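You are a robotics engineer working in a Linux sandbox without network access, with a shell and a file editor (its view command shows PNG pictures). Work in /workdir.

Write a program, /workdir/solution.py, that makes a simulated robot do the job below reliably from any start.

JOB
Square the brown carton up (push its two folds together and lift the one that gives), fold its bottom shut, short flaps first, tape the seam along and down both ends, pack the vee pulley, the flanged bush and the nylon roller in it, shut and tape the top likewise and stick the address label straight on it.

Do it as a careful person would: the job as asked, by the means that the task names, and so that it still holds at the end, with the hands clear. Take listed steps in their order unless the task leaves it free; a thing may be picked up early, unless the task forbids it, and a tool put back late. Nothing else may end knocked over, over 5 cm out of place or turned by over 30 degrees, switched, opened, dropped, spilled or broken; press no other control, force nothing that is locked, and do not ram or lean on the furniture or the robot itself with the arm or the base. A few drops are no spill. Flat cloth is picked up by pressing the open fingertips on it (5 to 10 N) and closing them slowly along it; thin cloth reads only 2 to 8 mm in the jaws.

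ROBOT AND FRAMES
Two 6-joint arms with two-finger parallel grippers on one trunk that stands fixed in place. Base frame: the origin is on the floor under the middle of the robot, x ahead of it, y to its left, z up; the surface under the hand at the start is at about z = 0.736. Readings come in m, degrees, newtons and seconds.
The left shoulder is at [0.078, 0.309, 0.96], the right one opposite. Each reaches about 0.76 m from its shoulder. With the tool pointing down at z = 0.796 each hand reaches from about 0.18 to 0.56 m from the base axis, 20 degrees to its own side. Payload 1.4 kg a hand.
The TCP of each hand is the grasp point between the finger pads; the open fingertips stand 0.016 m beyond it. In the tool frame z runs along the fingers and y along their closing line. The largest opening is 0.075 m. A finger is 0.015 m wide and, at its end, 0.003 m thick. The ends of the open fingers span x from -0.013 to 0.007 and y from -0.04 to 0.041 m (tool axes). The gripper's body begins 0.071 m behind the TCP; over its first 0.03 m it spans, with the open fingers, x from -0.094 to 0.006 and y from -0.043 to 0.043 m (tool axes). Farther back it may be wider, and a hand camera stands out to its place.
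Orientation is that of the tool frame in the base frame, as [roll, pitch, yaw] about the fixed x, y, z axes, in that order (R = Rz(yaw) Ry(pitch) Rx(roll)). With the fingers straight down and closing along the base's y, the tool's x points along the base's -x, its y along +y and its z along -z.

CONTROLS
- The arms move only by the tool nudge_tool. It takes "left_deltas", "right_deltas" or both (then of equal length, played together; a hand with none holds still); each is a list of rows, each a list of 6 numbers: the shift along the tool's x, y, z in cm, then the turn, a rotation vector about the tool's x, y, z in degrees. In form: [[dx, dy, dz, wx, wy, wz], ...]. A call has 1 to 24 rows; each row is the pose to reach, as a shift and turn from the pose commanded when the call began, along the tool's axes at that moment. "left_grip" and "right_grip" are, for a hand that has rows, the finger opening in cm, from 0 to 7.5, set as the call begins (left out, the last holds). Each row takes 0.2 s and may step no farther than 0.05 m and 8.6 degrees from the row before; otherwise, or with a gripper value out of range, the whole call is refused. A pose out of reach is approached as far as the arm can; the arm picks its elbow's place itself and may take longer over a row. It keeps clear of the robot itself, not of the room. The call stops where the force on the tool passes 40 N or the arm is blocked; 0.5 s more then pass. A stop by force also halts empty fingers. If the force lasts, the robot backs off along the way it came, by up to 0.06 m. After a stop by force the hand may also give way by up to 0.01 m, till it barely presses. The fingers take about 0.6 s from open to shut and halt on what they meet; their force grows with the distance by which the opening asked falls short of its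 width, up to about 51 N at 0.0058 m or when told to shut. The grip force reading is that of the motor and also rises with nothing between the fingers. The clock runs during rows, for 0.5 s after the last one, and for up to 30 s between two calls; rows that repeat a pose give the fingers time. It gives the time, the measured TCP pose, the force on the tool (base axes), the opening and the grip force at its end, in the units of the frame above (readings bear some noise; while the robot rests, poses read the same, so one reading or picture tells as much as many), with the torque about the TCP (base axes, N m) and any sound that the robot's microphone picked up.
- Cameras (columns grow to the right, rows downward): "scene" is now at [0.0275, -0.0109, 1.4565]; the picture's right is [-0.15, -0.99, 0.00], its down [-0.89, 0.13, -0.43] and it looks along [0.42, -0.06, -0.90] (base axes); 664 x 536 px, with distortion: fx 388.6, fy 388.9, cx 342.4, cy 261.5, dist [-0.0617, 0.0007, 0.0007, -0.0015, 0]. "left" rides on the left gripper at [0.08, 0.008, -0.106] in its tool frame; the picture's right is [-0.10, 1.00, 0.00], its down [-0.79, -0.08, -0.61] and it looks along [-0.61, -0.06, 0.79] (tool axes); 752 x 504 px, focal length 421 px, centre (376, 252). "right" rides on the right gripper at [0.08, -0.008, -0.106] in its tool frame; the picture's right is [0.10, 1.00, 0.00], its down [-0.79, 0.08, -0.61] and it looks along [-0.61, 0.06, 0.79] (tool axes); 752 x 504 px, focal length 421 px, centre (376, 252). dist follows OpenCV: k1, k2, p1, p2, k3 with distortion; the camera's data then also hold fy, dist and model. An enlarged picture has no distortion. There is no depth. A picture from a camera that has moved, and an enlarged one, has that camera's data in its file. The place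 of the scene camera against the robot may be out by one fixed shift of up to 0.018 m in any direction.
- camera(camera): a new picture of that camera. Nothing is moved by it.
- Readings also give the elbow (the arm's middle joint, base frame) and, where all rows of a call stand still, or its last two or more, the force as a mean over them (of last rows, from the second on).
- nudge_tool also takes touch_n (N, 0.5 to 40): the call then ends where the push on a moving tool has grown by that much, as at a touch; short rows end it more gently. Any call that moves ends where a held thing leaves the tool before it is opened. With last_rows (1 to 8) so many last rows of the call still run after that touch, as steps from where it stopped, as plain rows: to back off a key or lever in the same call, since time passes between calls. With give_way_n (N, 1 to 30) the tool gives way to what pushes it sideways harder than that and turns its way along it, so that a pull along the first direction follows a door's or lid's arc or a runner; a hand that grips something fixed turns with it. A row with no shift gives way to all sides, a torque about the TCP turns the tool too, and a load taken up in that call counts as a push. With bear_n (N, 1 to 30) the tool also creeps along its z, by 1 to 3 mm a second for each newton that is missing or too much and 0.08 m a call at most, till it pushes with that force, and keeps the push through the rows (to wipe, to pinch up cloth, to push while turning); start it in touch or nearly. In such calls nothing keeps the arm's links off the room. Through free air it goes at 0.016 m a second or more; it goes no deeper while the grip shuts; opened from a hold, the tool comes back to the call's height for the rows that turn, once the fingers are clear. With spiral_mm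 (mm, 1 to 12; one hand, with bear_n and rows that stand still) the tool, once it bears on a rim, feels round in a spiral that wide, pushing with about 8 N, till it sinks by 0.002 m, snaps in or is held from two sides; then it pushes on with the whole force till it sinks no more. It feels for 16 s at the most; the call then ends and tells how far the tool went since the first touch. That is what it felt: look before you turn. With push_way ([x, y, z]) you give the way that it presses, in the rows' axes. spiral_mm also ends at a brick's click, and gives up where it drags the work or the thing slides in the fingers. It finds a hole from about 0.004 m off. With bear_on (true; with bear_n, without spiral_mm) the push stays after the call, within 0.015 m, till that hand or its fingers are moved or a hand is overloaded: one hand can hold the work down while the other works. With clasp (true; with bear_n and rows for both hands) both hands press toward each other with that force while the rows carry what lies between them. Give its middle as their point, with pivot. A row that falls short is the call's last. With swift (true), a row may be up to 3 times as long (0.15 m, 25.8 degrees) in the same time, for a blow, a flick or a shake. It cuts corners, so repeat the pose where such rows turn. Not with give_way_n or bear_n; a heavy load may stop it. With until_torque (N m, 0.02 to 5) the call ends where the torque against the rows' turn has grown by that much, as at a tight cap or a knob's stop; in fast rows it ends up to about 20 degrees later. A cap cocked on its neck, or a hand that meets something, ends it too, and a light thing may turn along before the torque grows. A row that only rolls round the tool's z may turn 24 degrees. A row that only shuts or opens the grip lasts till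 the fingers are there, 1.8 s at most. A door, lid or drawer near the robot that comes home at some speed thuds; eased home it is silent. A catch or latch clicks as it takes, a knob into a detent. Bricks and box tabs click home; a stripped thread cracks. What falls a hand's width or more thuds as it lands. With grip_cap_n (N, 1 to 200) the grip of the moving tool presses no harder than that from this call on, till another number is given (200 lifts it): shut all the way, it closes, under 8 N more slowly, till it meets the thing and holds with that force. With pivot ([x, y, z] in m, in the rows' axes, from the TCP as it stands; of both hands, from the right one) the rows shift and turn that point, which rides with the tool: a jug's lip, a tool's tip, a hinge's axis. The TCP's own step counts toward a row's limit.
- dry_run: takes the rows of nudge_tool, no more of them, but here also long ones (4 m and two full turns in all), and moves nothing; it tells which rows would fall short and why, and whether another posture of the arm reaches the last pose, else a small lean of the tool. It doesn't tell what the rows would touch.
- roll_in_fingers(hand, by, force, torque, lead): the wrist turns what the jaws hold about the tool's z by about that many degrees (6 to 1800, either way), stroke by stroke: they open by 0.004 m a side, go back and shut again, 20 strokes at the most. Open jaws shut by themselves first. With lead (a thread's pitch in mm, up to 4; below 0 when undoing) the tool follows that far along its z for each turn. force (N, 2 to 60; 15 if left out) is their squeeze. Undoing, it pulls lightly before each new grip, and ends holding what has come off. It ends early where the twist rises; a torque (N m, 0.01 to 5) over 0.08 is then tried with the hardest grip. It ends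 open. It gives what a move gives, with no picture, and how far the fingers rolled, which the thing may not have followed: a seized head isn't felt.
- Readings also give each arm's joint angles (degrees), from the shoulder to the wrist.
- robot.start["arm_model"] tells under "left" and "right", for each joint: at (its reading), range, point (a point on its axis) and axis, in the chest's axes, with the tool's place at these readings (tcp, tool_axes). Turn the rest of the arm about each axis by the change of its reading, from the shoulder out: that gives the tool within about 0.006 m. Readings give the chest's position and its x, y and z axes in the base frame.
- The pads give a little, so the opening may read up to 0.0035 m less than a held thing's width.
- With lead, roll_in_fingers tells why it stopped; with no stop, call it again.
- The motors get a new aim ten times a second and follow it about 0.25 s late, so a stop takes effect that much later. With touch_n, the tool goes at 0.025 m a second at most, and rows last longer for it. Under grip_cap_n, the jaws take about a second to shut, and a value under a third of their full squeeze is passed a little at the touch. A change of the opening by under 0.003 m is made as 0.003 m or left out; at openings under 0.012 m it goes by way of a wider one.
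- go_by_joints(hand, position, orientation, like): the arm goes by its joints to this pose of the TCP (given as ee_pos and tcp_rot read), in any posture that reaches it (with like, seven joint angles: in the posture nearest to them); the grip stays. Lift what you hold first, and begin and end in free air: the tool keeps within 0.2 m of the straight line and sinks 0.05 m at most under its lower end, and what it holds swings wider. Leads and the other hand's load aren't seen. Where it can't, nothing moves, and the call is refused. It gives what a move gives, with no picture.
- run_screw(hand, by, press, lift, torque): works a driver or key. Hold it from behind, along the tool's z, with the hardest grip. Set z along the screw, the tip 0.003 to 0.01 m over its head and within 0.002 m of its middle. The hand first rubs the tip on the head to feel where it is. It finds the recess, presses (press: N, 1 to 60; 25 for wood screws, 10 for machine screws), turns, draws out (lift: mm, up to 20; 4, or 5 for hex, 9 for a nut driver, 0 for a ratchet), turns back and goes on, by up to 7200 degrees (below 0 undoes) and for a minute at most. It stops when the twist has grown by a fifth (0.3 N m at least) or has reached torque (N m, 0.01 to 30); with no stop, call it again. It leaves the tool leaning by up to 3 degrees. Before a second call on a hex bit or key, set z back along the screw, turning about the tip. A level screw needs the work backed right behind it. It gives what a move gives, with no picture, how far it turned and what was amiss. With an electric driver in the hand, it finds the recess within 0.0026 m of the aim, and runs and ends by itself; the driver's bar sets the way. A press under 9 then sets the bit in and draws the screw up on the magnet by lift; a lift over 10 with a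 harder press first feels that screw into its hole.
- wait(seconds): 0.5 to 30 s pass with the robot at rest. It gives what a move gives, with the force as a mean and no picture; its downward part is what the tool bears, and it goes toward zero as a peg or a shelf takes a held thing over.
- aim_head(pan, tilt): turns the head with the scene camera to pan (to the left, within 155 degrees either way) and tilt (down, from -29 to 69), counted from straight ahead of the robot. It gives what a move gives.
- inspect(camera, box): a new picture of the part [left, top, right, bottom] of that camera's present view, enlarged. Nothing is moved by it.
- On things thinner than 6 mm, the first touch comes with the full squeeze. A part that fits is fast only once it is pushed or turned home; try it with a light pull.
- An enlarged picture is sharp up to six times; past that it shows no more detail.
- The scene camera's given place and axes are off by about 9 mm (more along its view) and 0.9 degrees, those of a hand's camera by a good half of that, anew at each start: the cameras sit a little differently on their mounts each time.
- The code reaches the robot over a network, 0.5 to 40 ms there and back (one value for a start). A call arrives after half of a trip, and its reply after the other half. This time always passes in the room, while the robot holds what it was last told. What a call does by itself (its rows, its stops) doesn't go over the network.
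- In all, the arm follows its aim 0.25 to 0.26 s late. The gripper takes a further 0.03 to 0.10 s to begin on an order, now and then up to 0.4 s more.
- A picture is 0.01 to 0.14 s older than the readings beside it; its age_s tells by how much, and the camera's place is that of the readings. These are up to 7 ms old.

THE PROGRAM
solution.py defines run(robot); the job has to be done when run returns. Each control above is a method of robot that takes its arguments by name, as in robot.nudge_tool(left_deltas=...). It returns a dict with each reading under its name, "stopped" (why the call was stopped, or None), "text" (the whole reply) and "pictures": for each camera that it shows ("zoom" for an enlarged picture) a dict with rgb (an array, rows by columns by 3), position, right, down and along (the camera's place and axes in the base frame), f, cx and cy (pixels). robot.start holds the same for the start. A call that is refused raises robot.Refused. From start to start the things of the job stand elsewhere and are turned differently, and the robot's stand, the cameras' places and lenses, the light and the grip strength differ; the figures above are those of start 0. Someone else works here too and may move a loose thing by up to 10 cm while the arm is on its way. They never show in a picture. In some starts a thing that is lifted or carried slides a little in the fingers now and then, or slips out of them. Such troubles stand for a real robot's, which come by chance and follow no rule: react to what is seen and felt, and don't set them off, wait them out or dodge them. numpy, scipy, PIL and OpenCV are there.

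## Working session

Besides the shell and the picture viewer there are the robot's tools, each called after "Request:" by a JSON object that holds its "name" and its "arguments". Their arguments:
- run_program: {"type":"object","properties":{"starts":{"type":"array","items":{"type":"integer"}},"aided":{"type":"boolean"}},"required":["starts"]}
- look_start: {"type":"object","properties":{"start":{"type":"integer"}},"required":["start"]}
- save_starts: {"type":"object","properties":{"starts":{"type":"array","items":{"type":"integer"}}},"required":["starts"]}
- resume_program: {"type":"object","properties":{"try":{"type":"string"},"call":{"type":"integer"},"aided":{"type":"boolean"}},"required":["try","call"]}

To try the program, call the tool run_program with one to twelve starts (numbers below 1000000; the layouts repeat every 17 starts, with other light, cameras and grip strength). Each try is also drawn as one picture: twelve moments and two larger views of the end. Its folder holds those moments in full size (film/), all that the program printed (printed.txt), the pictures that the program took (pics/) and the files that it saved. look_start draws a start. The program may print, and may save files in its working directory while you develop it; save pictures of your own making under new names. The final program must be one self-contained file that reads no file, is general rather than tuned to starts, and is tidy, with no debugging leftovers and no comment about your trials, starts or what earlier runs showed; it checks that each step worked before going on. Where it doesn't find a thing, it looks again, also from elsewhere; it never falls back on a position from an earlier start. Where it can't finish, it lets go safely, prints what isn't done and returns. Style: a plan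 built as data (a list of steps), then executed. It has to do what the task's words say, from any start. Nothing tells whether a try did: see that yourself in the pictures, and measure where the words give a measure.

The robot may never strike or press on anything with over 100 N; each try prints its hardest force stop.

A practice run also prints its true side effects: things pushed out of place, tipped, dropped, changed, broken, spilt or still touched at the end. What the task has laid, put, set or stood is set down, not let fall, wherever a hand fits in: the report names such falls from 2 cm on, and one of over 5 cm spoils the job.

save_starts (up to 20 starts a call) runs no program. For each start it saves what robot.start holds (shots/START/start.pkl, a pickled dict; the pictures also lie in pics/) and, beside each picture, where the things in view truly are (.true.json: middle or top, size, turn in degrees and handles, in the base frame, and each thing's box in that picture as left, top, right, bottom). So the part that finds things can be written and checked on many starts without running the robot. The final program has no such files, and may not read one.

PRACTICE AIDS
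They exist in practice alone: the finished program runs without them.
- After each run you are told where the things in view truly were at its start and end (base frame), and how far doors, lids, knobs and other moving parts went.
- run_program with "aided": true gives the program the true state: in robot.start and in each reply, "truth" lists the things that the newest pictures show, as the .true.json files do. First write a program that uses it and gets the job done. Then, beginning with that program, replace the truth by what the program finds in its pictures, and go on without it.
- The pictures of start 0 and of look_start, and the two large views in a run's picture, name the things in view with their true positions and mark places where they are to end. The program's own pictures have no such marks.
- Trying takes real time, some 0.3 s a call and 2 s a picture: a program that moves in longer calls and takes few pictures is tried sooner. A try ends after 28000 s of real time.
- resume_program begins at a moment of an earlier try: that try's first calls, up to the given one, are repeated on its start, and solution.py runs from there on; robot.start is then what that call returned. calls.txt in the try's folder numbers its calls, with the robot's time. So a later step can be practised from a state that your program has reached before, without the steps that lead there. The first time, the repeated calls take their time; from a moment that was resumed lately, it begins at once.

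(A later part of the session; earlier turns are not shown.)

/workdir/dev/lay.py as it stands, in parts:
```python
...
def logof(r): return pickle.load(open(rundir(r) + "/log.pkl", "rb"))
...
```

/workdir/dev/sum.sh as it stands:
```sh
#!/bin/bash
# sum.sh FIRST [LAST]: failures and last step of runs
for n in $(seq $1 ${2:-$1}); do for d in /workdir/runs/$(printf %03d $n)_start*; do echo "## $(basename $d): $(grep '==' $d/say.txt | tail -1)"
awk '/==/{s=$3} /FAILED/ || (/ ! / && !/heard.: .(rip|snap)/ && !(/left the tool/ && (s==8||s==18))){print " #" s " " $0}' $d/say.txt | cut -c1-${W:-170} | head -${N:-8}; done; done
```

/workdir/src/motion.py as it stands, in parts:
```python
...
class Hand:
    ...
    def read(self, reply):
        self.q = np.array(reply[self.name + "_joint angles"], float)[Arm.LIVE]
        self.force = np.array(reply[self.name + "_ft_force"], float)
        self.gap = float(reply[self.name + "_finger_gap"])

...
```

Request:
{"name": "run_program", "arguments": {"starts": [14,0,1,2,3,4,5,6], "aided": true}}

```text
start 14: the program ran to its end; ended at 1288 s after 641 calls; force stops 0; side effects: none; picture: runs/084_start14/film.png
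truly, at the start (base frame, m): brown carton middle [0.435, -0.175, 0.739], turned -84.0 degrees; vee pulley middle [0.313, 0.13, 0.752], turned -100.0 degrees; brown carton inside top [0.393, -0.18, 0.816], turned -84.0 degrees; flanged bush middle [0.455, 0.051, 0.753], turned 112.0 degrees; nylon roller middle [0.555, -0.031, 0.754], turned 145.0 degrees; address label middle [0.486, 0.188, 0.813], turned -100.0 degrees; brown carton left bottom flap middle [0.349, -0.154, 0.746], turned to 0.0 degrees (shut 90.0, open 0.0); label feeder middle [0.519, 0.183, 0.775], turned -100.0 degrees; brown carton front bottom flap middle [0.349, -0.185, 0.739], turned to 0.0 degrees (shut 90.0, open 0.0); brown carton left wall middle [0.431, -0.146, 0.746], turned to 2.0 degrees (shut 90.0, open 0.0); brown carton back bottom flap middle [0.365, -0.334, 0.749], turned to 0.0 degrees (shut 90.0, open 0.0); brown carton back wall middle [0.45, -0.325, 0.749], turned to 178.0 degrees (shut 90.0, open 0.0); brown carton left top flap middle [0.513, -0.137, 0.746], turned to 0.0 degrees (shut 90.0, open 0.0); brown carton front top flap middle [0.52, -0.166, 0.739], turned to 0.0 degrees (shut 90.0, open 0.0); brown carton back top flap middle [0.536, -0.315, 0.749], turned to 0.0 degrees (shut 90.0, open 0.0); die spring middle [0.441, 0.486, 0.763], turned -84.0 degrees
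truly, at the end (base frame, m): brown carton middle [0.404, -0.13, 0.788], turned 140.0 degrees; nylon roller middle [0.411, -0.043, 0.761], turned 117.0 degrees; address label middle [0.472, -0.043, 0.838], turned -131.0 degrees; label feeder middle [0.519, 0.183, 0.775], turned -100.0 degrees
truly, parts that move: brown carton left bottom flap turns from 90 (shut) to 0 (open) degrees: 0 at the start, -5.3 to 157.3 on the way, 89.7 at the end; brown carton front bottom flap turns from 90 (shut) to 0 (open) degrees: 0 at the start, -0.3 to 90.5 on the way, 90 at the end; brown carton left wall turns from 90 (shut) to 0 (open) degrees: 2 at the start, 2 to 135 on the way, 87.5 at the end; brown carton back bottom flap turns from 90 (shut) to 0 (open) degrees: 0 at the start, -17.9 to 90.5 on the way, 90 at the end; brown carton back wall turns from 90 (shut) to 0 (open) degrees: 178 at the start, 45 to 178 on the way, 92.5 at the end; brown carton left top flap turns from 90 (shut) to 0 (open) degrees: 0 at the start, -1 to 139.8 on the way, 90 at the end; brown carton front top flap turns from 90 (shut) to 0 (open) degrees: 0 at the start, -1 to 90.4 on the way, 90.2 at the end; brown carton back top flap turns from 90 (shut) to 0 (open) degrees: 0 at the start, -1 to 90.3 on the way, 90.3 at the end

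start 0: the program ran to its end; ended at 1013 s after 532 calls; force stops 0; side effects: none; picture: runs/084_start0/film.png
truly, at the start (base frame, m): brown carton middle [0.361, -0.171, 0.738], turned -105.0 degrees; vee pulley middle [0.318, 0.02, 0.75], turned -1.0 degrees; brown carton inside top [0.32, -0.159, 0.814], turned -105.0 degrees; flanged bush middle [0.392, 0.043, 0.751], turned -118.0 degrees; nylon roller middle [0.286, 0.132, 0.752], turned 162.0 degrees; address label middle [0.454, 0.148, 0.811], turned -85.0 degrees; brown carton left bottom flap middle [0.289, -0.12, 0.744], turned to 0.0 degrees (shut 90.0, open 0.0); brown carton front bottom flap middle [0.278, -0.148, 0.738], turned to 0.0 degrees (shut 90.0, open 0.0); brown carton left wall middle [0.369, -0.142, 0.744], turned to 2.0 degrees (shut 90.0, open 0.0); top nut middle [0.36, 0.481, 0.743], turned 87.0 degrees; brown carton back bottom flap middle [0.238, -0.292, 0.747], turned to 0.0 degrees (shut 90.0, open 0.0); brown carton back wall middle [0.321, -0.315, 0.747], turned to 178.0 degrees (shut 90.0, open 0.0); die spring middle [0.463, 0.437, 0.761], turned -93.0 degrees; brown carton left top flap middle [0.448, -0.164, 0.744], turned to 0.0 degrees (shut 90.0, open 0.0); brown carton front top flap middle [0.444, -0.194, 0.738], turned to 0.0 degrees (shut 90.0, open 0.0); brown carton back top flap middle [0.404, -0.338, 0.747], turned to 0.0 degrees (shut 90.0, open 0.0)
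truly, at the end (base frame, m): brown carton middle [0.353, -0.171, 0.86], turned -42.0 degrees; vee pulley middle [0.439, 0.272, 0.75], turned 40.0 degrees; brown carton inside top [0.405, -0.114, 0.902], turned -42.0 degrees; flanged bush middle [0.315, 0.178, 0.751], turned -146.0 degrees; nylon roller middle [0.336, 0.274, 0.752], turned -108.0 degrees; address label middle [0.454, 0.148, 0.811], turned -85.0 degrees; red tape gun middle [0.401, -0.559, 0.765], turned 37.0 degrees; label feeder middle [0.487, 0.151, 0.773], turned -85.0 degrees; brown carton front bottom flap middle [0.379, -0.142, 0.908], turned to 90.4 degrees (shut 90.0, open 0.0)
truly, parts that move: brown carton left bottom flap turns from 90 (shut) to 0 (open) degrees: 0 at the start, -4.9 to 157.1 on the way, 95.4 at the end; brown carton front bottom flap turns from 90 (shut) to 0 (open) degrees: 0 at the start, -0.1 to 90.5 on the way, 90.4 at the end; brown carton left wall turns from 90 (shut) to 0 (open) degrees: 2 at the start, 2 to 135 on the way, 87.7 at the end; brown carton back bottom flap turns from 90 (shut) to 0 (open) degrees: 0 at the start, -17 to 90.5 on the way, 90.4 at the end; brown carton back wall turns from 90 (shut) to 0 (open) degrees: 178 at the start, 45 to 178 on the way, 92.3 at the end; brown carton left top flap turns from 90 (shut) to 0 (open) degrees: 0 at the start, -1.2 to 6.7 on the way, -1.1 at the end; brown carton front top flap turns from 90 (shut) to 0 (open) degrees: 0 at the start, -4.8 to 3.5 on the way, -0.5 at the end; brown carton back top flap turns from 90 (shut) to 0 (open) degrees: 0 at the start, -2.1 to 4.5 on the way, -0.6 at the end
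Could not tape the bottom: the tape does not run all the way.

start 1: the program ran to its end; ended at 1345 s after 690 calls; force stops 1, the hardest at 40 N; side effects: none; picture: runs/084_start1/film.png
truly, at the start (base frame, m): brown carton middle [0.49, -0.159, 0.75], turned -65.0 degrees; vee pulley middle [0.414, 0.057, 0.762], turned 175.0 degrees; brown carton inside top [0.452, -0.177, 0.827], turned -65.0 degrees; flanged bush middle [0.535, 0.022, 0.763], turned -169.0 degrees; nylon roller middle [0.341, -0.032, 0.764], turned 177.0 degrees; address label middle [0.506, 0.164, 0.823], turned -95.0 degrees; brown carton left bottom flap middle [0.403, -0.167, 0.756], turned to 0.0 degrees (shut 90.0, open 0.0); brown carton front bottom flap middle [0.412, -0.196, 0.75], turned to 0.0 degrees (shut 90.0, open 0.0); label feeder middle [0.539, 0.161, 0.786], turned -95.0 degrees; brown carton left wall middle [0.477, -0.132, 0.756], turned to 2.0 degrees (shut 90.0, open 0.0); brown carton back bottom flap middle [0.476, -0.331, 0.759], turned to 0.0 degrees (shut 90.0, open 0.0); brown carton left top flap middle [0.552, -0.097, 0.756], turned to 0.0 degrees (shut 90.0, open 0.0); brown carton front top flap middle [0.568, -0.122, 0.75], turned to 0.0 degrees (shut 90.0, open 0.0); brown carton back wall middle [0.554, -0.295, 0.759], turned to 178.0 degrees (shut 90.0, open 0.0); brown carton back top flap middle [0.632, -0.258, 0.759], turned to 0.0 degrees (shut 90.0, open 0.0)
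truly, at the end (base frame, m): brown carton middle [0.394, -0.137, 0.798], turned 143.0 degrees; nylon roller middle [0.405, -0.052, 0.771], turned -170.0 degrees; address label middle [0.462, -0.048, 0.848], turned -127.0 degrees; red tape gun middle [0.499, -0.591, 0.777], turned -3.0 degrees; backing plate middle [0.546, 0.614, 0.758], turned -95.0 degrees; label feeder middle [0.539, 0.161, 0.786], turned -95.0 degrees
truly, parts that move: brown carton left bottom flap turns from 90 (shut) to 0 (open) degrees: 0 at the start, -6.5 to 158.1 on the way, 89.7 at the end; brown carton front bottom flap turns from 90 (shut) to 0 (open) degrees: 0 at the start, -1 to 90.7 on the way, 90 at the end; brown carton left wall turns from 90 (shut) to 0 (open) degrees: 2 at the start, 2 to 135 on the way, 89.7 at the end; brown carton back bottom flap turns from 90 (shut) to 0 (open) degrees: 0 at the start, -20 to 90.7 on the way, 90 at the end; brown carton left top flap turns from 90 (shut) to 0 (open) degrees: 0 at the start, -0.9 to 139.8 on the way, 90 at the end; brown carton front top flap turns from 90 (shut) to 0 (open) degrees: 0 at the start, -1.8 to 90.3 on the way, 90.2 at the end; brown carton back wall turns from 90 (shut) to 0 (open) degrees: 178 at the start, 45 to 178 on the way, 90.3 at the end; brown carton back top flap turns from 90 (shut) to 0 (open) degrees: 0 at the start, 0 to 90.3 on the way, 90.3 at the end

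start 2: the program ran to its end; ended at 1292 s after 653 calls; force stops 0; side effects: none; picture: runs/084_start2/film.png
truly, at the start (base frame, m): vee pulley middle [0.494, 0.066, 0.756], turned 146.0 degrees; brown carton inside top [0.399, -0.102, 0.82], turned -128.0 degrees; flanged bush middle [0.532, 0.156, 0.757], turned 103.0 degrees; nylon roller middle [0.389, 0.07, 0.758], turned -55.0 degrees; address label middle [0.642, 0.051, 0.817], turned -98.0 degrees; brown carton back wall middle [0.339, -0.245, 0.753], turned to 178.0 degrees (shut 90.0, open 0.0); brown carton back bottom flap middle [0.272, -0.192, 0.753], turned to 0.0 degrees (shut 90.0, open 0.0); brown carton back top flap middle [0.407, -0.299, 0.753], turned to 0.0 degrees (shut 90.0, open 0.0); brown carton front bottom flap middle [0.364, -0.074, 0.744], turned to 0.0 degrees (shut 90.0, open 0.0); brown carton left wall middle [0.451, -0.104, 0.75], turned to 2.0 degrees (shut 90.0, open 0.0); brown carton left bottom flap middle [0.386, -0.053, 0.75], turned to 0.0 degrees (shut 90.0, open 0.0); brown carton front top flap middle [0.5, -0.181, 0.744], turned to 0.0 degrees (shut 90.0, open 0.0); brown carton left top flap middle [0.516, -0.155, 0.75], turned to 0.0 degrees (shut 90.0, open 0.0); top nut middle [0.446, 0.558, 0.749], turned 84.0 degrees; red tape gun middle [0.4, -0.515, 0.771], turned 11.0 degrees; die spring middle [0.546, 0.507, 0.767], turned -96.0 degrees
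truly, at the end (base frame, m): brown carton middle [0.391, -0.135, 0.792], turned 136.0 degrees; nylon roller middle [0.407, -0.05, 0.765], turned -102.0 degrees; address label middle [0.467, -0.054, 0.842], turned -133.0 degrees; red tape gun middle [0.399, -0.517, 0.771], turned 10.0 degrees
truly, parts that move: brown carton back wall turns from 90 (shut) to 0 (open) degrees: 178 at the start, 45 to 178 on the way, 91.9 at the end; brown carton back bottom flap turns from 90 (shut) to 0 (open) degrees: 0 at the start, -17.5 to 90.5 on the way, 90 at the end; brown carton back top flap turns from 90 (shut) to 0 (open) degrees: 0 at the start, -0.4 to 90.3 on the way, 90.3 at the end; brown carton front bottom flap turns from 90 (shut) to 0 (open) degrees: 0 at the start, -0.2 to 90.6 on the way, 90 at the end; brown carton left wall turns from 90 (shut) to 0 (open) degrees: 2 at the start, 2 to 135 on the way, 88.1 at the end; brown carton left bottom flap turns from 90 (shut) to 0 (open) degrees: 0 at the start, -6 to 158.4 on the way, 89.7 at the end; brown carton front top flap turns from 90 (shut) to 0 (open) degrees: 0 at the start, -1.7 to 90.3 on the way, 90.2 at the end; brown carton left top flap turns from 90 (shut) to 0 (open) degrees: 0 at the start, -1.3 to 139.8 on the way, 90 at the end

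start 3: the program ran to its end; ended at 1277 s after 634 calls; force stops 0; side effects: none; picture: runs/084_start3/film.png
truly, at the start (base frame, m): brown carton middle [0.385, -0.142, 0.735], turned -52.0 degrees; vee pulley middle [0.491, 0.166, 0.747], turned -12.0 degrees; brown carton inside top [0.352, -0.168, 0.811], turned -52.0 degrees; flanged bush middle [0.367, 0.164, 0.748], turned -21.0 degrees; nylon roller middle [0.445, 0.047, 0.749], turned -92.0 degrees; address label middle [0.592, 0.098, 0.808], turned -95.0 degrees; brown carton left bottom flap middle [0.302, -0.169, 0.741], turned to 0.0 degrees (shut 90.0, open 0.0); brown carton front bottom flap middle [0.317, -0.195, 0.735], turned to 0.0 degrees (shut 90.0, open 0.0); brown carton left wall middle [0.367, -0.118, 0.741], turned to 2.0 degrees (shut 90.0, open 0.0); brown carton left top flap middle [0.432, -0.068, 0.741], turned to 0.0 degrees (shut 90.0, open 0.0); brown carton back bottom flap middle [0.409, -0.314, 0.744], turned to 0.0 degrees (shut 90.0, open 0.0); brown carton front top flap middle [0.454, -0.089, 0.735], turned to 0.0 degrees (shut 90.0, open 0.0); brown carton back wall middle [0.477, -0.261, 0.744], turned to 178.0 degrees (shut 90.0, open 0.0); brown carton back top flap middle [0.546, -0.208, 0.744], turned to 0.0 degrees (shut 90.0, open 0.0); label feeder middle [0.625, 0.095, 0.77], turned -95.0 degrees; die spring middle [0.504, 0.461, 0.758], turned -92.0 degrees
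truly, at the end (base frame, m): brown carton middle [0.392, -0.135, 0.783], turned 134.0 degrees; nylon roller middle [0.414, -0.052, 0.756], turned -103.0 degrees; address label middle [0.474, -0.056, 0.833], turned -136.0 degrees; die spring middle [0.504, 0.461, 0.758], turned -92.0 degrees; punch block middle [0.597, 0.548, 0.747], turned -92.0 degrees; red tape gun middle [0.546, -0.608, 0.762], turned 5.0 degrees
truly, parts that move: brown carton left bottom flap turns from 90 (shut) to 0 (open) degrees: 0 at the start, -4 to 158.1 on the way, 89.7 at the end; brown carton front bottom flap turns from 90 (shut) to 0 (open) degrees: 0 at the start, -0.1 to 90.8 on the way, 90 at the end; brown carton left wall turns from 90 (shut) to 0 (open) degrees: 2 at the start, 2 to 135 on the way, 89.5 at the end; brown carton left top flap turns from 90 (shut) to 0 (open) degrees: 0 at the start, -1.3 to 139.7 on the way, 90 at the end; brown carton back bottom flap turns from 90 (shut) to 0 (open) degrees: 0 at the start, -21.6 to 90.7 on the way, 90 at the end; brown carton front top flap turns from 90 (shut) to 0 (open) degrees: 0 at the start, -1.3 to 90.3 on the way, 90.2 at the end; brown carton back wall turns from 90 (shut) to 0 (open) degrees: 178 at the start, 45 to 178 on the way, 90.5 at the end; brown carton back top flap turns from 90 (shut) to 0 (open) degrees: 0 at the start, -0.1 to 90.3 on the way, 90.3 at the end

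start 4: the program ran to its end; ended at 1382 s after 688 calls; force stops 0; side effects: none; picture: runs/084_start4/film.png
truly, at the start (base frame, m): brown carton middle [0.47, -0.172, 0.749], turned -72.0 degrees; vee pulley middle [0.386, 0.186, 0.761], turned 57.0 degrees; brown carton inside top [0.43, -0.185, 0.826], turned -72.0 degrees; flanged bush middle [0.326, 0.038, 0.762], turned -100.0 degrees; nylon roller middle [0.331, -0.042, 0.763], turned -72.0 degrees; address label middle [0.488, 0.109, 0.822], turned -93.0 degrees; brown carton left bottom flap middle [0.383, -0.168, 0.755], turned to 0.0 degrees (shut 90.0, open 0.0); brown carton front bottom flap middle [0.388, -0.198, 0.749], turned to 0.0 degrees (shut 90.0, open 0.0); top nut middle [0.342, 0.447, 0.754], turned 95.0 degrees; die spring middle [0.45, 0.416, 0.772], turned -85.0 degrees; brown carton left wall middle [0.461, -0.143, 0.755], turned to 2.0 degrees (shut 90.0, open 0.0); brown carton back bottom flap middle [0.433, -0.341, 0.758], turned to 0.0 degrees (shut 90.0, open 0.0); strip guide middle [0.304, 0.6, 0.753], turned -79.0 degrees; backing plate middle [0.43, 0.535, 0.757], turned -88.0 degrees; brown carton back wall middle [0.516, -0.315, 0.758], turned to 178.0 degrees (shut 90.0, open 0.0); headed punch middle [0.534, 0.489, 0.785], turned -85.0 degrees
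truly, at the end (base frame, m): brown carton middle [0.379, -0.151, 0.797], turned 132.0 degrees; nylon roller middle [0.402, -0.068, 0.77], turned -65.0 degrees; address label middle [0.462, -0.075, 0.847], turned -139.0 degrees; red tape gun middle [0.51, -0.629, 0.776], turned 6.0 degrees
truly, parts that move: brown carton left bottom flap turns from 90 (shut) to 0 (open) degrees: 0 at the start, -4.9 to 158.8 on the way, 89.7 at the end; brown carton front bottom flap turns from 90 (shut) to 0 (open) degrees: 0 at the start, -0.3 to 90.6 on the way, 90 at the end; brown carton left wall turns from 90 (shut) to 0 (open) degrees: 2 at the start, 2 to 135 on the way, 87.5 at the end; brown carton back bottom flap turns from 90 (shut) to 0 (open) degrees: 0 at the start, -19.5 to 90.4 on the way, 90 at the end; brown carton back wall turns from 90 (shut) to 0 (open) degrees: 178 at the start, 45 to 178 on the way, 92.5 at the end; brown carton left top flap turns from 90 (shut) to 0 (open) degrees: 0 at the start, -1 to 139.8 on the way, 90 at the end; brown carton front top flap turns from 90 (shut) to 0 (open) degrees: 0 at the start, -1.4 to 90.4 on the way, 90.2 at the end; brown carton back top flap turns from 90 (shut) to 0 (open) degrees: 0 at the start, -0.9 to 90.3 on the way, 90.3 at the end

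start 5: the program ran to its end; ended at 1296 s after 658 calls; force stops 0; side effects: none; picture: runs/084_start5/film.png
truly, at the start (base frame, m): vee pulley middle [0.61, -0.086, 0.749], turned -20.0 degrees; brown carton inside top [0.324, -0.156, 0.814], turned -80.0 degrees; flanged bush middle [0.465, 0.014, 0.75], turned 117.0 degrees; nylon roller middle [0.327, 0.071, 0.751], turned 84.0 degrees; address label middle [0.592, 0.102, 0.81], turned -99.0 degrees; top nut middle [0.354, 0.498, 0.742], turned 96.0 degrees; die spring middle [0.463, 0.469, 0.76], turned -84.0 degrees; brown carton back bottom flap middle [0.306, -0.311, 0.746], turned to 0.0 degrees (shut 90.0, open 0.0); brown carton back wall middle [0.391, -0.296, 0.746], turned to 178.0 degrees (shut 90.0, open 0.0); brown carton front bottom flap middle [0.28, -0.164, 0.737], turned to 0.0 degrees (shut 90.0, open 0.0); brown carton left bottom flap middle [0.279, -0.133, 0.744], turned to 0.0 degrees (shut 90.0, open 0.0); brown carton left wall middle [0.36, -0.119, 0.744], turned to 2.0 degrees (shut 90.0, open 0.0); brown carton back top flap middle [0.476, -0.281, 0.746], turned to 0.0 degrees (shut 90.0, open 0.0); backing plate middle [0.441, 0.587, 0.745], turned -87.0 degrees; strip guide middle [0.313, 0.649, 0.741], turned -78.0 degrees; brown carton front top flap middle [0.45, -0.133, 0.737], turned to 0.0 degrees (shut 90.0, open 0.0)
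truly, at the end (base frame, m): brown carton middle [0.387, -0.133, 0.785], turned 138.0 degrees; nylon roller middle [0.401, -0.045, 0.758], turned 80.0 degrees; address label middle [0.459, -0.047, 0.835], turned -133.0 degrees; die spring middle [0.463, 0.469, 0.76], turned -84.0 degrees; headed punch middle [0.546, 0.543, 0.773], turned -84.0 degrees; punch block middle [0.543, 0.568, 0.749], turned -84.0 degrees; red tape gun middle [0.541, -0.517, 0.764], turned 34.0 degrees
truly, parts that move: brown carton back bottom flap turns from 90 (shut) to 0 (open) degrees: 0 at the start, -19.8 to 90.5 on the way, 90 at the end; brown carton back wall turns from 90 (shut) to 0 (open) degrees: 178 at the start, 45 to 178 on the way, 92.1 at the end; brown carton front bottom flap turns from 90 (shut) to 0 (open) degrees: 0 at the start, -0.4 to 90.5 on the way, 90 at the end; brown carton left bottom flap turns from 90 (shut) to 0 (open) degrees: 0 at the start, -6.6 to 156.9 on the way, 89.7 at the end; brown carton left wall turns from 90 (shut) to 0 (open) degrees: 2 at the start, 2 to 135 on the way, 87.9 at the end; brown carton back top flap turns from 90 (shut) to 0 (open) degrees: 0 at the start, -2.9 to 90.3 on the way, 90.3 at the end; brown carton front top flap turns from 90 (shut) to 0 (open) degrees: 0 at the start, -2 to 90.3 on the way, 90.2 at the end; brown carton left top flap turns from 90 (shut) to 0 (open) degrees: 0 at the start, -1 to 139.8 on the way, 90 at the end

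start 6: the program ran to its end; ended at 1436 s after 739 calls; force stops 0; side effects: none; picture: runs/084_start6/film.png
truly, at the start (base frame, m): brown carton middle [0.444, -0.187, 0.744], turned -96.0 degrees; vee pulley middle [0.332, 0.139, 0.756], turned -128.0 degrees; brown carton inside top [0.403, -0.182, 0.82], turned -96.0 degrees; flanged bush middle [0.434, 0.184, 0.757], turned 146.0 degrees; nylon roller middle [0.451, 0.069, 0.758], turned -34.0 degrees; address label middle [0.555, 0.074, 0.817], turned -75.0 degrees; top nut middle [0.378, 0.557, 0.749], turned 94.0 degrees; brown carton left bottom flap middle [0.366, -0.148, 0.75], turned to 0.0 degrees (shut 90.0, open 0.0); brown carton front bottom flap middle [0.359, -0.178, 0.744], turned to 0.0 degrees (shut 90.0, open 0.0); die spring middle [0.485, 0.524, 0.767], turned -86.0 degrees; brown carton left wall middle [0.448, -0.157, 0.75], turned to 2.0 degrees (shut 90.0, open 0.0); brown carton back bottom flap middle [0.343, -0.327, 0.753], turned to 0.0 degrees (shut 90.0, open 0.0); brown carton back wall middle [0.429, -0.336, 0.753], turned to 178.0 degrees (shut 90.0, open 0.0); strip guide middle [0.343, 0.71, 0.747], turned -80.0 degrees; backing plate middle [0.468, 0.643, 0.752], turned -89.0 degrees; brown carton left top flap middle [0.53, -0.165, 0.75], turned to 0.0 degrees (shut 90.0, open 0.0)
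truly, at the end (base frame, m): brown carton middle [0.365, -0.216, 0.792], turned 138.0 degrees; address label middle [0.508, 0.076, 0.785], turned -75.0 degrees; brown carton front top flap middle [0.391, -0.188, 0.84], turned to 90.3 degrees (shut 90.0, open 0.0); brown carton left top flap middle [0.464, -0.204, 0.836], turned to 90.0 degrees (shut 90.0, open 0.0); brown carton left wall middle [0.494, -0.228, 0.792], turned to 87.5 degrees (shut 90.0, open 0.0)
truly, parts that move: brown carton left bottom flap turns from 90 (shut) to 0 (open) degrees: 0 at the start, -6.6 to 157.9 on the way, 89.7 at the end; brown carton front bottom flap turns from 90 (shut) to 0 (open) degrees: 0 at the start, 0 to 90.5 on the way, 90 at the end; brown carton left wall turns from 90 (shut) to 0 (open) degrees: 2 at the start, 2 to 135 on the way, 87.5 at the end; brown carton back bottom flap turns from 90 (shut) to 0 (open) degrees: 0 at the start, -21.2 to 90.5 on the way, 90 at the end; brown carton back wall turns from 90 (shut) to 0 (open) degrees: 178 at the start, 45 to 178 on the way, 92.5 at the end; brown carton left top flap turns from 90 (shut) to 0 (open) degrees: 0 at the start, -1.6 to 139.8 on the way, 90 at the end; brown carton back top flap turns from 90 (shut) to 0 (open) degrees: 0 at the start, -0.9 to 90.3 on the way, 90.3 at the end; brown carton front top flap turns from 90 (shut) to 0 (open) degrees: 0 at the start, -2.2 to 90.4 on the way, 90.3 at the end
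Could not stick the label on: the label is not in the fingers.
```

```bash
cd /workdir && N=14 dev/sum.sh 84; awk '/== 11/,0' runs/084_start0/say.txt | cut -c1-220 | head -60
```

```text
## 084_start0: 318 == 11 tape the bottom t=607
 #11 384 FAILED the tape does not run all the way <- tape_seam
 #11 452 FAILED the tape does not run all the way <- tape_seam
 #11 528 FAILED the tape does not run all the way <- tape_seam
## 084_start1: 688 == 25 end t=1342
 #2 103 FAILED the fingers missed the vee pulley <- make_room put_aside pick
 #15 443 ! nudge_tool stopped=stopped in row 11 (left hand): the force on the tool passed its limit at 40 N (the reading {}
 #15 446 FAILED an arm was stopped <- pack pick follow play
## 084_start14: 639 == 25 end t=1285
## 084_start2: 651 == 25 end t=1290
## 084_start3: 632 == 25 end t=1275
## 084_start4: 686 == 25 end t=1379
## 084_start5: 656 == 25 end t=1294
## 084_start6: 647 == 23 stick the label on t=1271
 #23 667 FAILED the label is not in the fingers <- stick_label check_label_held
 #23 702 FAILED the label is not in the fingers <- stick_label check_label_held
 #23 730 FAILED the label is not in the fingers <- stick_label check_label_held
318 == 11 tape the bottom t=607
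320 see gun a=0.86 s=0.93 [ 0.414 -0.552  0.734] 38 err [17  6] -0.3
322 see carton a=1.00 s=0.95 [ 0.403 -0.111  0.857] az=-44 nz=0 th=86 [55 85 40 85] err [ 7  5 -3] 0.8 th -1 fl [  1 -10  -2 -10]
324 front down [ 0.398 -0.115  0.86 ] az=-45 nz=0 th=87 [90 95 41 95] gaps 30 0 lag [0 1 1] [-13 -26 -35]
327 both down [ 0.398 -0.115  0.86 ] az=-45 nz=0 th=87 [90 95 89 96] gaps 40 0 lag [-27  -6 -42] [-12 -26 -35]
330 shut [ 0.396 -0.118  0.86 ] az=-45 nz=0 th=88 [90 95 90 96] gaps 40 0 lag [-53   0 -72] [0 1 1]
332 see carton a=0.99 s=0.73 [ 0.403 -0.112  0.857] az=-44 nz=0 th=86 [90 90 90 90] err [ 7  6 -3] 1.1 th -1 fl [ 0 -5  0 -6]
334 see gun a=0.89 s=0.92 [ 0.415 -0.552  0.734] 39
339 gun taken gap 21.8 roller [ 379 -174 -126] true [ 362 -307 -270] F [-2.  0. -6.] [ 0.395 -0.118  0.86 ] az=-45 nz=0 th=88 [90 95 90 96]
342 gun ready gap 21.8 roller [148   0 -42] true [146   4 -39] F [ 2.  1. -4.] [ 0.395 -0.118  0.86 ] az=-45 nz=0 th=88 [90 95 90 96]
346 drift seen [141   1 -38] FK [148   0 -42] true [146   4 -39] [0.87 0.71 0.86]
347 ! nudge_tool stopped=None {'heard': 'rip, rip'}
348 ! nudge_tool stopped=None {'heard': 'rip, rip'}
348 gun far end gap 21.8 roller [36 -6 10] true [34 -4 14] F [3. 2. 2.] [ 0.395 -0.118  0.86 ] az=-45 nz=0 th=88 [90 95 90 96]
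353 drift seen [31 -5 13] FK [35 -6  9] true [34 -4 14] [0.9  0.7  0.87]
354 ! nudge_tool stopped=None {'heard': 'rip, rip, rip, rip'}
355 ! nudge_tool stopped=None {'heard': 'rip, rip'}
356 gun seam gap 21.8 roller [-132    3  -18] true [-138    4  -17] F [ 1.  0. -2.] [ 0.394 -0.119  0.86 ] az=-45 nz=0 th=88 [90 95 90 96]
358 drift seen [-132    4  -15] FK [-132    3  -18] true [-138    4  -17] [0.9  0.66 0.9 ]
359 ! nudge_tool stopped=None {'heard': 'rip, rip'}
359 gun near end gap 21.8 roller [-113   -2  -51] true [-122    0  -51] F [-7. -2.  1.] [ 0.394 -0.119  0.86 ] az=-45 nz=0 th=88 [90 95 90 96]
360 gun cut gap 21.8 roller [-113    0  -52] true [-122   -1  -53] F [-7.  4. -6.] [ 0.394 -0.119  0.86 ] az=-45 nz=0 th=88 [90 95 90 96]
361 ! nudge_tool stopped=None {'heard': 'snap'}
361 gun cut gap 21.8 roller [-113    0  -53] true [-123   -1  -51] F [-6.  0. -4.] [ 0.395 -0.119  0.86 ] az=-45 nz=0 th=88 [90 95 90 96]
370 gun laid gap 21.8 roller [ 383 -179 -143] true [ 365 -297 -282] F [-1. -1.  0.] [ 0.395 -0.119  0.86 ] az=-45 nz=0 th=88 [90 95 90 96]
376 see carton a=0.98 s=0.96 [ 0.402 -0.114  0.857] az=-44 nz=0 th=86 [90 90 90 90] err [ 6  5 -3] 1.3 th -1 fl [ 0 -5  0 -6]
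378 tape [0.04 0.03 0.02 0.19 0.28 0.35 0.4  0.44 0.46 0.45 0.45]
381 tape [0.51 0.49 0.48]
383 at failure [ 0.395 -0.117  0.86 ] az=-45 nz=0 th=88 [90 95 90 96] gaps 0 75 lag [0 0 0] [1 0 0]
384 FAILED the tape does not run all the way <- tape_seam
388 see gun a=0.86 s=0.93 [ 0.415 -0.553  0.734] 37 err [17  6] -0.4
390 see carton a=0.99 s=0.96 [ 0.402 -0.112  0.857] az=-44 nz=0 th=86 [75 90 87 90] err [ 7  5 -3] 1.2 th -1 fl [-15  -5  -3  -6]
392 front down [ 0.399 -0.112  0.86 ] az=-45 nz=0 th=88 [90 95 90 96] gaps 0 0 lag [-1  1  1] [ -9 -26 -35]
395 both down [ 0.399 -0.113  0.86 ] az=-45 nz=0 th=88 [90 95 90 96] gaps 40 0 lag [-27   5 -42] [ -9 -26 -34]
398 shut [ 0.399 -0.113  0.86 ] az=-45 nz=0 th=88 [90 95 90 96] gaps 40 0 lag [-52   9 -70] [ 0 -1 -1]
400 see carton a=0.98 s=0.69 [ 0.405 -0.109  0.857] az=-43 nz=0 th=86 [90 90 90 90] err [ 6  4 -3] 1.5 th -1 fl [ 0 -5  0 -6]
402 see gun a=0.87 s=0.93 [ 0.415 -0.553  0.734] 37
407 gun taken gap 21.8 roller [ 385 -184 -122] true [ 365 -305 -267] F [ 1.  0. -6.] [ 0.398 -0.113  0.86 ] az=-45 nz=0 th=88 [90 95 90 96]
410 gun ready gap 21.8 roller [148   0 -41] true [147   3 -36] F [ 4.  1. -4.] [ 0.398 -0.113  0.86 ] az=-45 nz=0 th=88 [90 95 90 96]
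414 drift seen [147   2 -39] FK [148   0 -41] true [147   3 -36] [0.86 0.73 0.88]
415 ! nudge_tool stopped=None {'heard': 'rip, rip'}
416 ! nudge_tool stopped=None {'heard': 'rip, rip'}
416 gun far end gap 21.8 roller [36 -9  7] true [35 -8 14] F [ 3. -0.  3.] [ 0.398 -0.114  0.86 ] az=-45 nz=0 th=88 [90 95 90 96]
421 drift seen [34 -7 10] FK [35 -9  7] true [35 -8 14] [0.86 0.72 0.88]
422 ! nudge_tool stopped=None {'heard': 'rip, rip, rip, rip'}
423 ! nudge_tool stopped=None {'heard': 'rip, rip, rip'}
424 gun seam gap 21.8 roller [-132    4  -17] true [-140    6  -16] F [ 1. -1. -3.] [ 0.396 -0.116  0.86 ] az=-45 nz=0 th=88 [90 95 90 96]
426 drift seen [-135    4  -16] FK [-132    4  -17] true [-140    6  -16] [0.91 0.68 0.9 ]
427 ! nudge_tool stopped=None {'heard': 'rip, rip'}
427 gun near end gap 21.8 roller [-112   -1  -49] true [-123    2  -47] F [-9. -1.  1.] [ 0.395 -0.117  0.86 ] az=-45 nz=0 th=88 [90 95 90 96]
428 gun cut gap 21.8 roller [-107   -4  -55] true [-122    3  -53] F [-6.  4. -6.] [ 0.401 -0.117  0.86 ] az=-41 nz=0 th=88 [90 95 90 96]
429 ! nudge_tool stopped=None {'heard': 'snap'}
429 gun cut gap 21.8 roller [-108   -4  -55] true [-122    2  -52] F [-6.  3. -5.] [ 0.401 -0.117  0.86 ] az=-41 nz=0 th=88 [90 95 90 96]
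438 gun laid gap 21.8 roller [ 386 -181 -134] true [ 349 -304 -280] F [ 2. -1.  1.] [ 0.401 -0.117  0.86 ] az=-41 nz=0 th=88 [90 95 90 96]
444 see carton a=0.98 s=0.95 [ 0.408 -0.112  0.857] az=-40 nz=0 th=86 [90 90 90 90] err [ 7  6 -3] 1.2 th -1 fl [ 0 -5  0 -6]
446 tape [0.02 0.02 0.01 0.2  0.29 0.36 0.41 0.45 0.45 0.45 0.43]
449 tape [0.53 0.5  0.47]
451 at failure [ 0.402 -0.116  0.86 ] az=-41 nz=0 th=88 [90 95 90 96] gaps 0 75 lag [0 0 1] [0 0 0]
452 FAILED the tape does not run all the way <- tape_seam
456 see gun a=0.86 s=0.92 [ 0.423 -0.551  0.734] 37 err [16  6] -0.1
```

```bash
cd /workdir && awk '/== 23/,0' runs/084_start6/say.txt | cut -c1-220 | head -50; cat dev/tile.py dev/tapes.py
```

```text
647 == 23 stick the label on t=1271
649 see carton a=0.94 s=0.98 [ 0.418 -0.095  0.793] az=-43 nz=0 th=90 [90 90 90 90]
651 see label a=0.64 s=0.96 [0.493 0.058 0.743] 13 err [-15 -18] -1.8
655 see label a=0.99 s=0.77 [0.497 0.106 0.743] -23 err [-11  30] -37.6
658 label shift [0 0 0]
658 aside 15
666 label held 0.0
666 at failure [ 0.422 -0.083  0.792] az=-41 nz=0 th=92 [90 90 90 90] gaps 0 75 lag [ 3  2 -1] [-1 -2  0]
667 FAILED the label is not in the fingers <- stick_label check_label_held
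676 see carton a=0.94 s=0.98 [ 0.418 -0.095  0.793] az=-43 nz=0 th=90 [90 90 90 90]
678 see label a=0.63 s=0.96 [0.494 0.058 0.743] 13 err [-14 -18] -1.8
682 see label a=1.00 s=0.84 [0.498 0.08  0.743] 16 err [-10   4] 0.6
685 label shift [-0.01 -0.06  0.  ]
687 clasped [ 0.421 -0.083  0.792] az=-41 nz=0 th=92 [90 90 90 90] gaps 0 0 lag [ -7 -39  14] [ 5 38 36]
688 down [ 0.414 -0.157  0.792] az=-42 nz=0 th=92 [90 90 90 90] gaps 0 0 lag [ -8 -42  10] [ 9 31 29]
693 see carton a=0.95 s=0.98 [ 0.408 -0.169  0.793] az=-44 nz=0 th=90 [90 90 90 90] err [ -6 -12   1] -1.8 th -2 fl [0 0 0 0]
693 aside -15
701 label held 0.0
701 at failure [ 0.414 -0.157  0.792] az=-42 nz=0 th=92 [90 90 90 90] gaps 0 0 lag [1 0 3] [1 0 2]
702 FAILED the label is not in the fingers <- stick_label check_label_held
711 see carton a=0.94 s=0.98 [ 0.408 -0.168  0.793] az=-44 nz=0 th=90 [90 90 90 90] err [ -6 -12   1] -1.9 th -2 fl [0 0 0 0]
713 see label a=0.67 s=0.95 [0.493 0.058 0.743] 12 err [-15 -18] -2.7
717 see label a=0.94 s=0.86 [0.488 0.049 0.743] -70 err [-20 -27] 4.9
720 label shift [0 0 0]
720 aside 0
729 label held 0.0
729 at failure [ 0.414 -0.157  0.792] az=-42 nz=0 th=92 [90 90 90 90] gaps 0 0 lag [-3 -2 -1] [ 0 -1  0]
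730 FAILED the label is not in the fingers <- stick_label check_label_held
#!/usr/bin/env python3
"""tile.py RUN[_START] cols scale [f] [call numbers or a-b ...] -> my/a.png ; f = fit pictures"""
import sys,glob,os
from PIL import Image,ImageDraw
os.path.exists("/workdir/my/a.png") and os.remove("/workdir/my/a.png")
n,_,st=sys.argv[1].partition('_')
n=max(int(x.split('_')[0]) for x in os.listdir('/workdir/runs')) if n=='last' else int(n)
run=sorted(glob.glob(f'/workdir/runs/{n:03d}_start{st or "*"}'))[0]
cols=int(sys.argv[2]);sc=float(sys.argv[3]); args=[a for a in sys.argv[4:] if a!='f']
num=lambda f:int(os.path.basename(f)[1:5])
fs={num(f):f for f in glob.glob(run+'/p[0-9]*.png')}
if 'f' in sys.argv: fs.update({num(f):f for f in glob.glob(run+'/p[0-9]*fit0.jpg')})
sel=[fs[k] for a in args or ['0-9999'] for k in sorted(fs) if int(a.split('-')[0])<=k<=int(a.split('-')[-1])]
ims=[Image.open(f) for f in sel]
w=int(max(i.size[0] for i in ims)*sc);h=int(max(i.size[1] for i in ims)*sc)
W=Image.new('RGB',(w*min(cols,len(ims)),h*((len(ims)+cols-1)//cols)))
for j,(f,im) in enumerate(zip(sel,ims)):
    im=im.resize((int(im.size[0]*sc),int(im.size[1]*sc)),Image.LANCZOS)
    d=ImageDraw.Draw(im);d.rectangle([0,0,62,12],fill='black');d.text((1,0),os.path.basename(f)[:-4],fill='yellow')
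    W.paste(im,((j%cols)*w,(j//cols)*h))
W.save('/workdir/my/a.png');print(run,len(sel),W.size)
#!/usr/bin/env python3
"""tapes.py RUN ... -> my/a.png: unfolded seams"""
import sys, glob, os, numpy as np
from PIL import Image, ImageDraw
fs = [f for n in sys.argv[1:] for f in sorted(glob.glob(f"/workdir/runs/{int(n):03d}_start*/tape*.png"))]
W = Image.new("RGB", (164 * min(10, len(fs)), 444 * ((len(fs) + 9) // 10)))
for j, f in enumerate(fs):
    im = Image.fromarray((255 * (np.array(Image.open(f)) / 255) ** 0.7).astype(np.uint8)); ImageDraw.Draw(im).text((2, 200), f.split("/")[-2].replace("start", "") + "\n" + f[-8:-4], fill="black")
    W.paste(im, (j % 10 * 164, j // 10 * 444))
W.save("/workdir/my/a.png")
```

```bash
cd /workdir && python3 dev/tile.py 84_0 2 0.9 378 446 && cp my/a.png my/b.png && python3 dev/tile.py 84_6 3 0.6 f 651 655 678 682 713 717
```

```text
/workdir/runs/084_start0 2 (1194, 482)
/workdir/runs/084_start6 6 (1353, 642)
```

View /workdir/my/b.png

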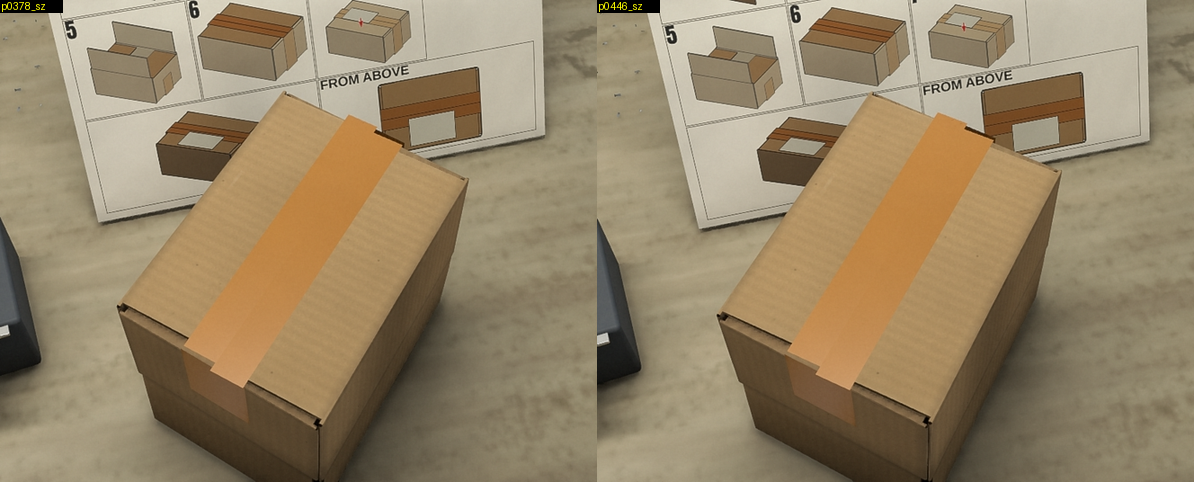

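View /workdir/my/a.png

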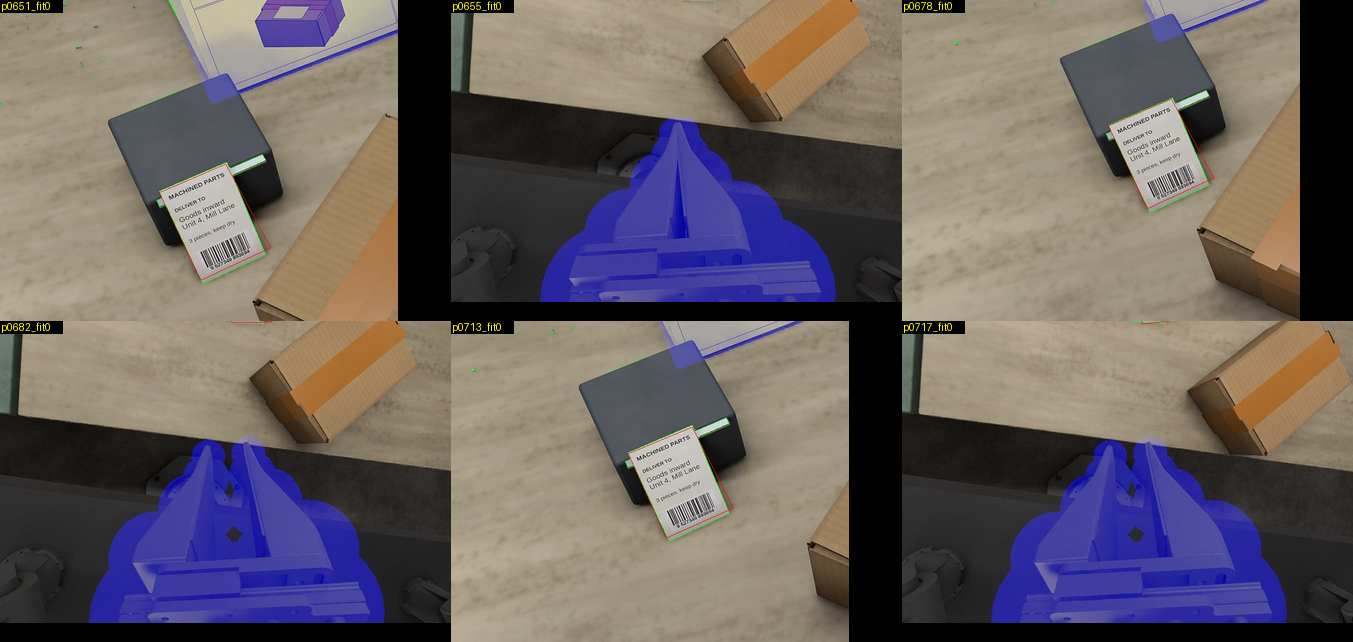

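```bash
cd /workdir && cat src/cam.py | sed -n 1,130p; cat > dev/t_moved.py <<'E'
"""t_moved.py RUN_START name : where a thing truly was, whenever it changed"""
exec(open('/workdir/dev/lay.py').read())
last=None
for n,name,kw,x in logof(sys.argv[1]):
    for t in x.get('truth') or []:
        if t['name']==sys.argv[2]:
            p=np.array(t.get('middle') or t.get('top'))
            if last is None or np.abs(p-last[1]).max()>0.002: print('last seen',last and last[0],'now',n,name,p,t.get('turn', t.get('turned')))
            last=(n,p)
E
python3 dev/t_moved.py 84_6 "address label"; grep "==" runs/084_start6/say.txt | tr '\n' ';'
```

```text
# ---------------------------------------------------------------- pictures


class View:
    """A picture with its camera's data."""

    def __init__(self, picture):
        self.rgb = np.asarray(picture["rgb"])
        self.place = np.array(picture["position"], float)
        self.axes = Rot.from_matrix(np.column_stack([picture[key] for key in ("right", "down", "along")])).as_matrix()
        self.K = np.array([[picture["f"], 0, picture["cx"]], [0, picture.get("fy", picture["f"]), picture["cy"]], [0, 0, 1.0]])
        self.dist = np.array(picture.get("dist", np.zeros(5)), float)

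    def posed(self, place, axes):
        view = copy.copy(self)
        view.place, view.axes = place, axes
        return view

    def pixel(self, points):
        c = (np.asarray(points, float) - self.place) @ self.axes
        depth = np.maximum(c[..., 2], 0.002)
        x, y = c[..., 0] / depth, c[..., 1] / depth
        if self.dist.any():
            k1, k2, p1, p2, k3 = self.dist
            r2 = np.minimum(x * x + y * y, 3.0)
            k = 1 + r2 * (k1 + r2 * (k2 + r2 * k3)) + (r2 < 3) * 2 * (p1 * y + p2 * x)
            x, y = x * k + p2 * r2, y * k + p1 * r2
        return np.stack([self.K[0, 0] * x + self.K[0, 2], self.K[1, 1] * y + self.K[1, 2]], axis=-1)

    def ray(self, pixels):
        pixels = np.asarray(pixels, float)
        xy = cv2.undistortPoints(pixels.reshape(-1, 1, 2), self.K, self.dist).reshape(-1, 2)
        return (np.column_stack([xy, np.ones(len(xy))]) @ self.axes.T).reshape(pixels.shape[:-1] + (3,))

    def at_height(self, pixels, z):
        way = self.ray(pixels)
        return self.place + way * ((z - self.place[2]) / way[..., 2:])

    def sample(self, points, image=None):
        """What the picture, or an image made from it, shows at a grid of points; zero outside it."""
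        at = np.clip(self.pixel(points), -10, 1e4).astype(np.float32)
        return cv2.remap(self.rgb if image is None else image, at[..., 0], at[..., 1], cv2.INTER_LINEAR)

    def outline(self, hulls):
        """A mask of what these convex bodies cover."""
        mask = np.zeros(self.rgb.shape[:2], np.uint8)
        for hull in hulls:
            cv2.fillConvexPoly(mask, cv2.convexHull(np.round(16 * np.clip(self.pixel(hull), -3000, 3000)).astype(np.int32)), 1, shift=4)
        return mask

    def behind(self, balls):
        """A mask of what these balls hide."""
        hulls = []
        for centre, _, _, radius in balls:
            if (centre - self.place) @ self.axes[:, 2] > radius + 0.005:
                hulls.append(centre + radius * RING @ frame(centre - self.place, self.axes[:, 0]).T)
        return self.outline(hulls) > 0


class Chart:
    """A level grid of points, to see pictures from above."""

    def __init__(self, height, step=0.00125, x=(0.95, 0.15), y=(0.4, -0.85)):
        self.step, self.corner = step, np.array([x[0], y[0], height])
        self.points = self.point(np.dstack(np.meshgrid(np.arange((y[0] - y[1]) / step), np.arange((x[0] - x[1]) / step))))

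    def point(self, pixels):
        return self.corner - self.step * np.asarray(pixels, float) @ [EY, EX]

    def patches(self, mask):
        return [self.point(rim[:, 0]) for rim in rims(mask)]


def oblong(points):
    """Middle, heading, length and width of the least rectangle round level points."""
    middle, sides, angle = cv2.minAreaRect(1000 * points[:, :2].astype(np.float32))
    return np.r_[np.divide(middle, 1000), points[0, 2]], angle + 90 * (sides[0] < sides[1]), max(sides) / 1000, min(sides) / 1000


def blur(image, sigma):
    return cv2.GaussianBlur(image.astype(np.float32), (0, 0), sigma)


def grown(mask, pixels):
    """The mask widened by so many pixels, or narrowed if below zero."""
    disc = cv2.getStructuringElement(cv2.MORPH_ELLIPSE, (2 * abs(pixels) + 1,) * 2)
    return (cv2.dilate if pixels > 0 else cv2.erode)(mask.astype(np.uint8), disc) > 0


def rims(mask):
    """The outlines of a mask's patches, the largest first."""
    return sorted(cv2.findContours(mask.astype(np.uint8), cv2.RETR_EXTERNAL, cv2.CHAIN_APPROX_NONE)[0], key=cv2.contourArea, reverse=True)


def solid(mask):
    """The mask with its slits and holes filled."""
    return cv2.drawContours(np.zeros(mask.shape, np.uint8), rims(grown(grown(mask, 4), -4)), -1, 1, cv2.FILLED) > 0


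def roundness(light, radius):
    """For each pixel, the share of the circle round it that runs along an edge."""
    down, right = np.gradient(blur(light, 1))
    edges = (right + 1j * down) ** 2 / (right ** 2 + down ** 2 + 0.015 ** 2)
    return sum((np.roll(edges, (-round(radius * y), -round(radius * x)), (0, 1)) * (x - 1j * y) ** 2).real for x, y, _ in RING) / len(RING)


def tones(rgb, sigma=1.0):
    """Logarithms of brightness, of red against green and of green against blue."""
    red, green, blue = np.log(blur(rgb, sigma) + 4).transpose(2, 0, 1)
    return np.dstack([green, red - green, green - blue])


class Colours:
    """What each pixel of a picture looks like, judged against the tones of the table's wood."""

    def __init__(self, rgb, wood):
        self.light, red, yellow = (tones(rgb) - wood).transpose(2, 0, 1)
        self.warmth = red + yellow
        self.wood = (np.abs(self.light) < 0.7) & (np.abs(red) < 0.05) & (yellow > -0.05) & (yellow < 0.09)
        self.grey = self.warmth < -0.09
        self.red = red - yellow > 0.3
        self.brown = (red > 0.075) & (self.warmth > 0.16) & ~self.red
        self.orange = (self.warmth > 0.42) & ~self.red
        self.white = self.grey & (self.light > 0.1)
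last seen None now 1 camera None None
2 == 0 learn where cameras and fingers are t=0;77 == 1 find the things t=117;97 == 2 make room for the carton t=136;132 == 3 push the carton's folds together and lift one t=181;178 == 4 bend the carton open t=266;188 == 5 stand it bottom up t=302;201 == 6 set it square t=331;217 == 7 lay the tape gun ready t=380;233 == 8 fold the bottom's short flaps t=401;261 == 9 fold the bottom's first long flap t=467;289 == 10 fold the bottom's second long flap t=532;309 == 11 tape the bottom t=581;374 == 12 tip the carton on its end t=707;392 == 13 tip it on its bottom t=747;403 == 14 open the top wide t=776;420 == 15 pack the vee pulley t=820;440 == 16 pack the flanged bush t=852;461 == 17 pack the nylon roller t=884;482 == 18 fold the top's short flaps t=915;505 == 19 fold the top's first long flap t=979;536 == 20 fold the top's second long flap t=1052;566 == 21 tape the top t=1124;631 == 22 put the tape gun back t=1250;647 == 23 stick the label on t=1271;Traceback (most recent call last):
  File "/workdir/dev/t_moved.py", line 8, in <module>
    if last is None or np.abs(p-last[1]).max()>0.002: print('last seen',last and last[0],'now',n,name,p,t.get('turn', t.get('turned')))
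                              ~^~~~~~~~
TypeError: unsupported operand type(s) for -: 'NoneType' and 'NoneType'
```

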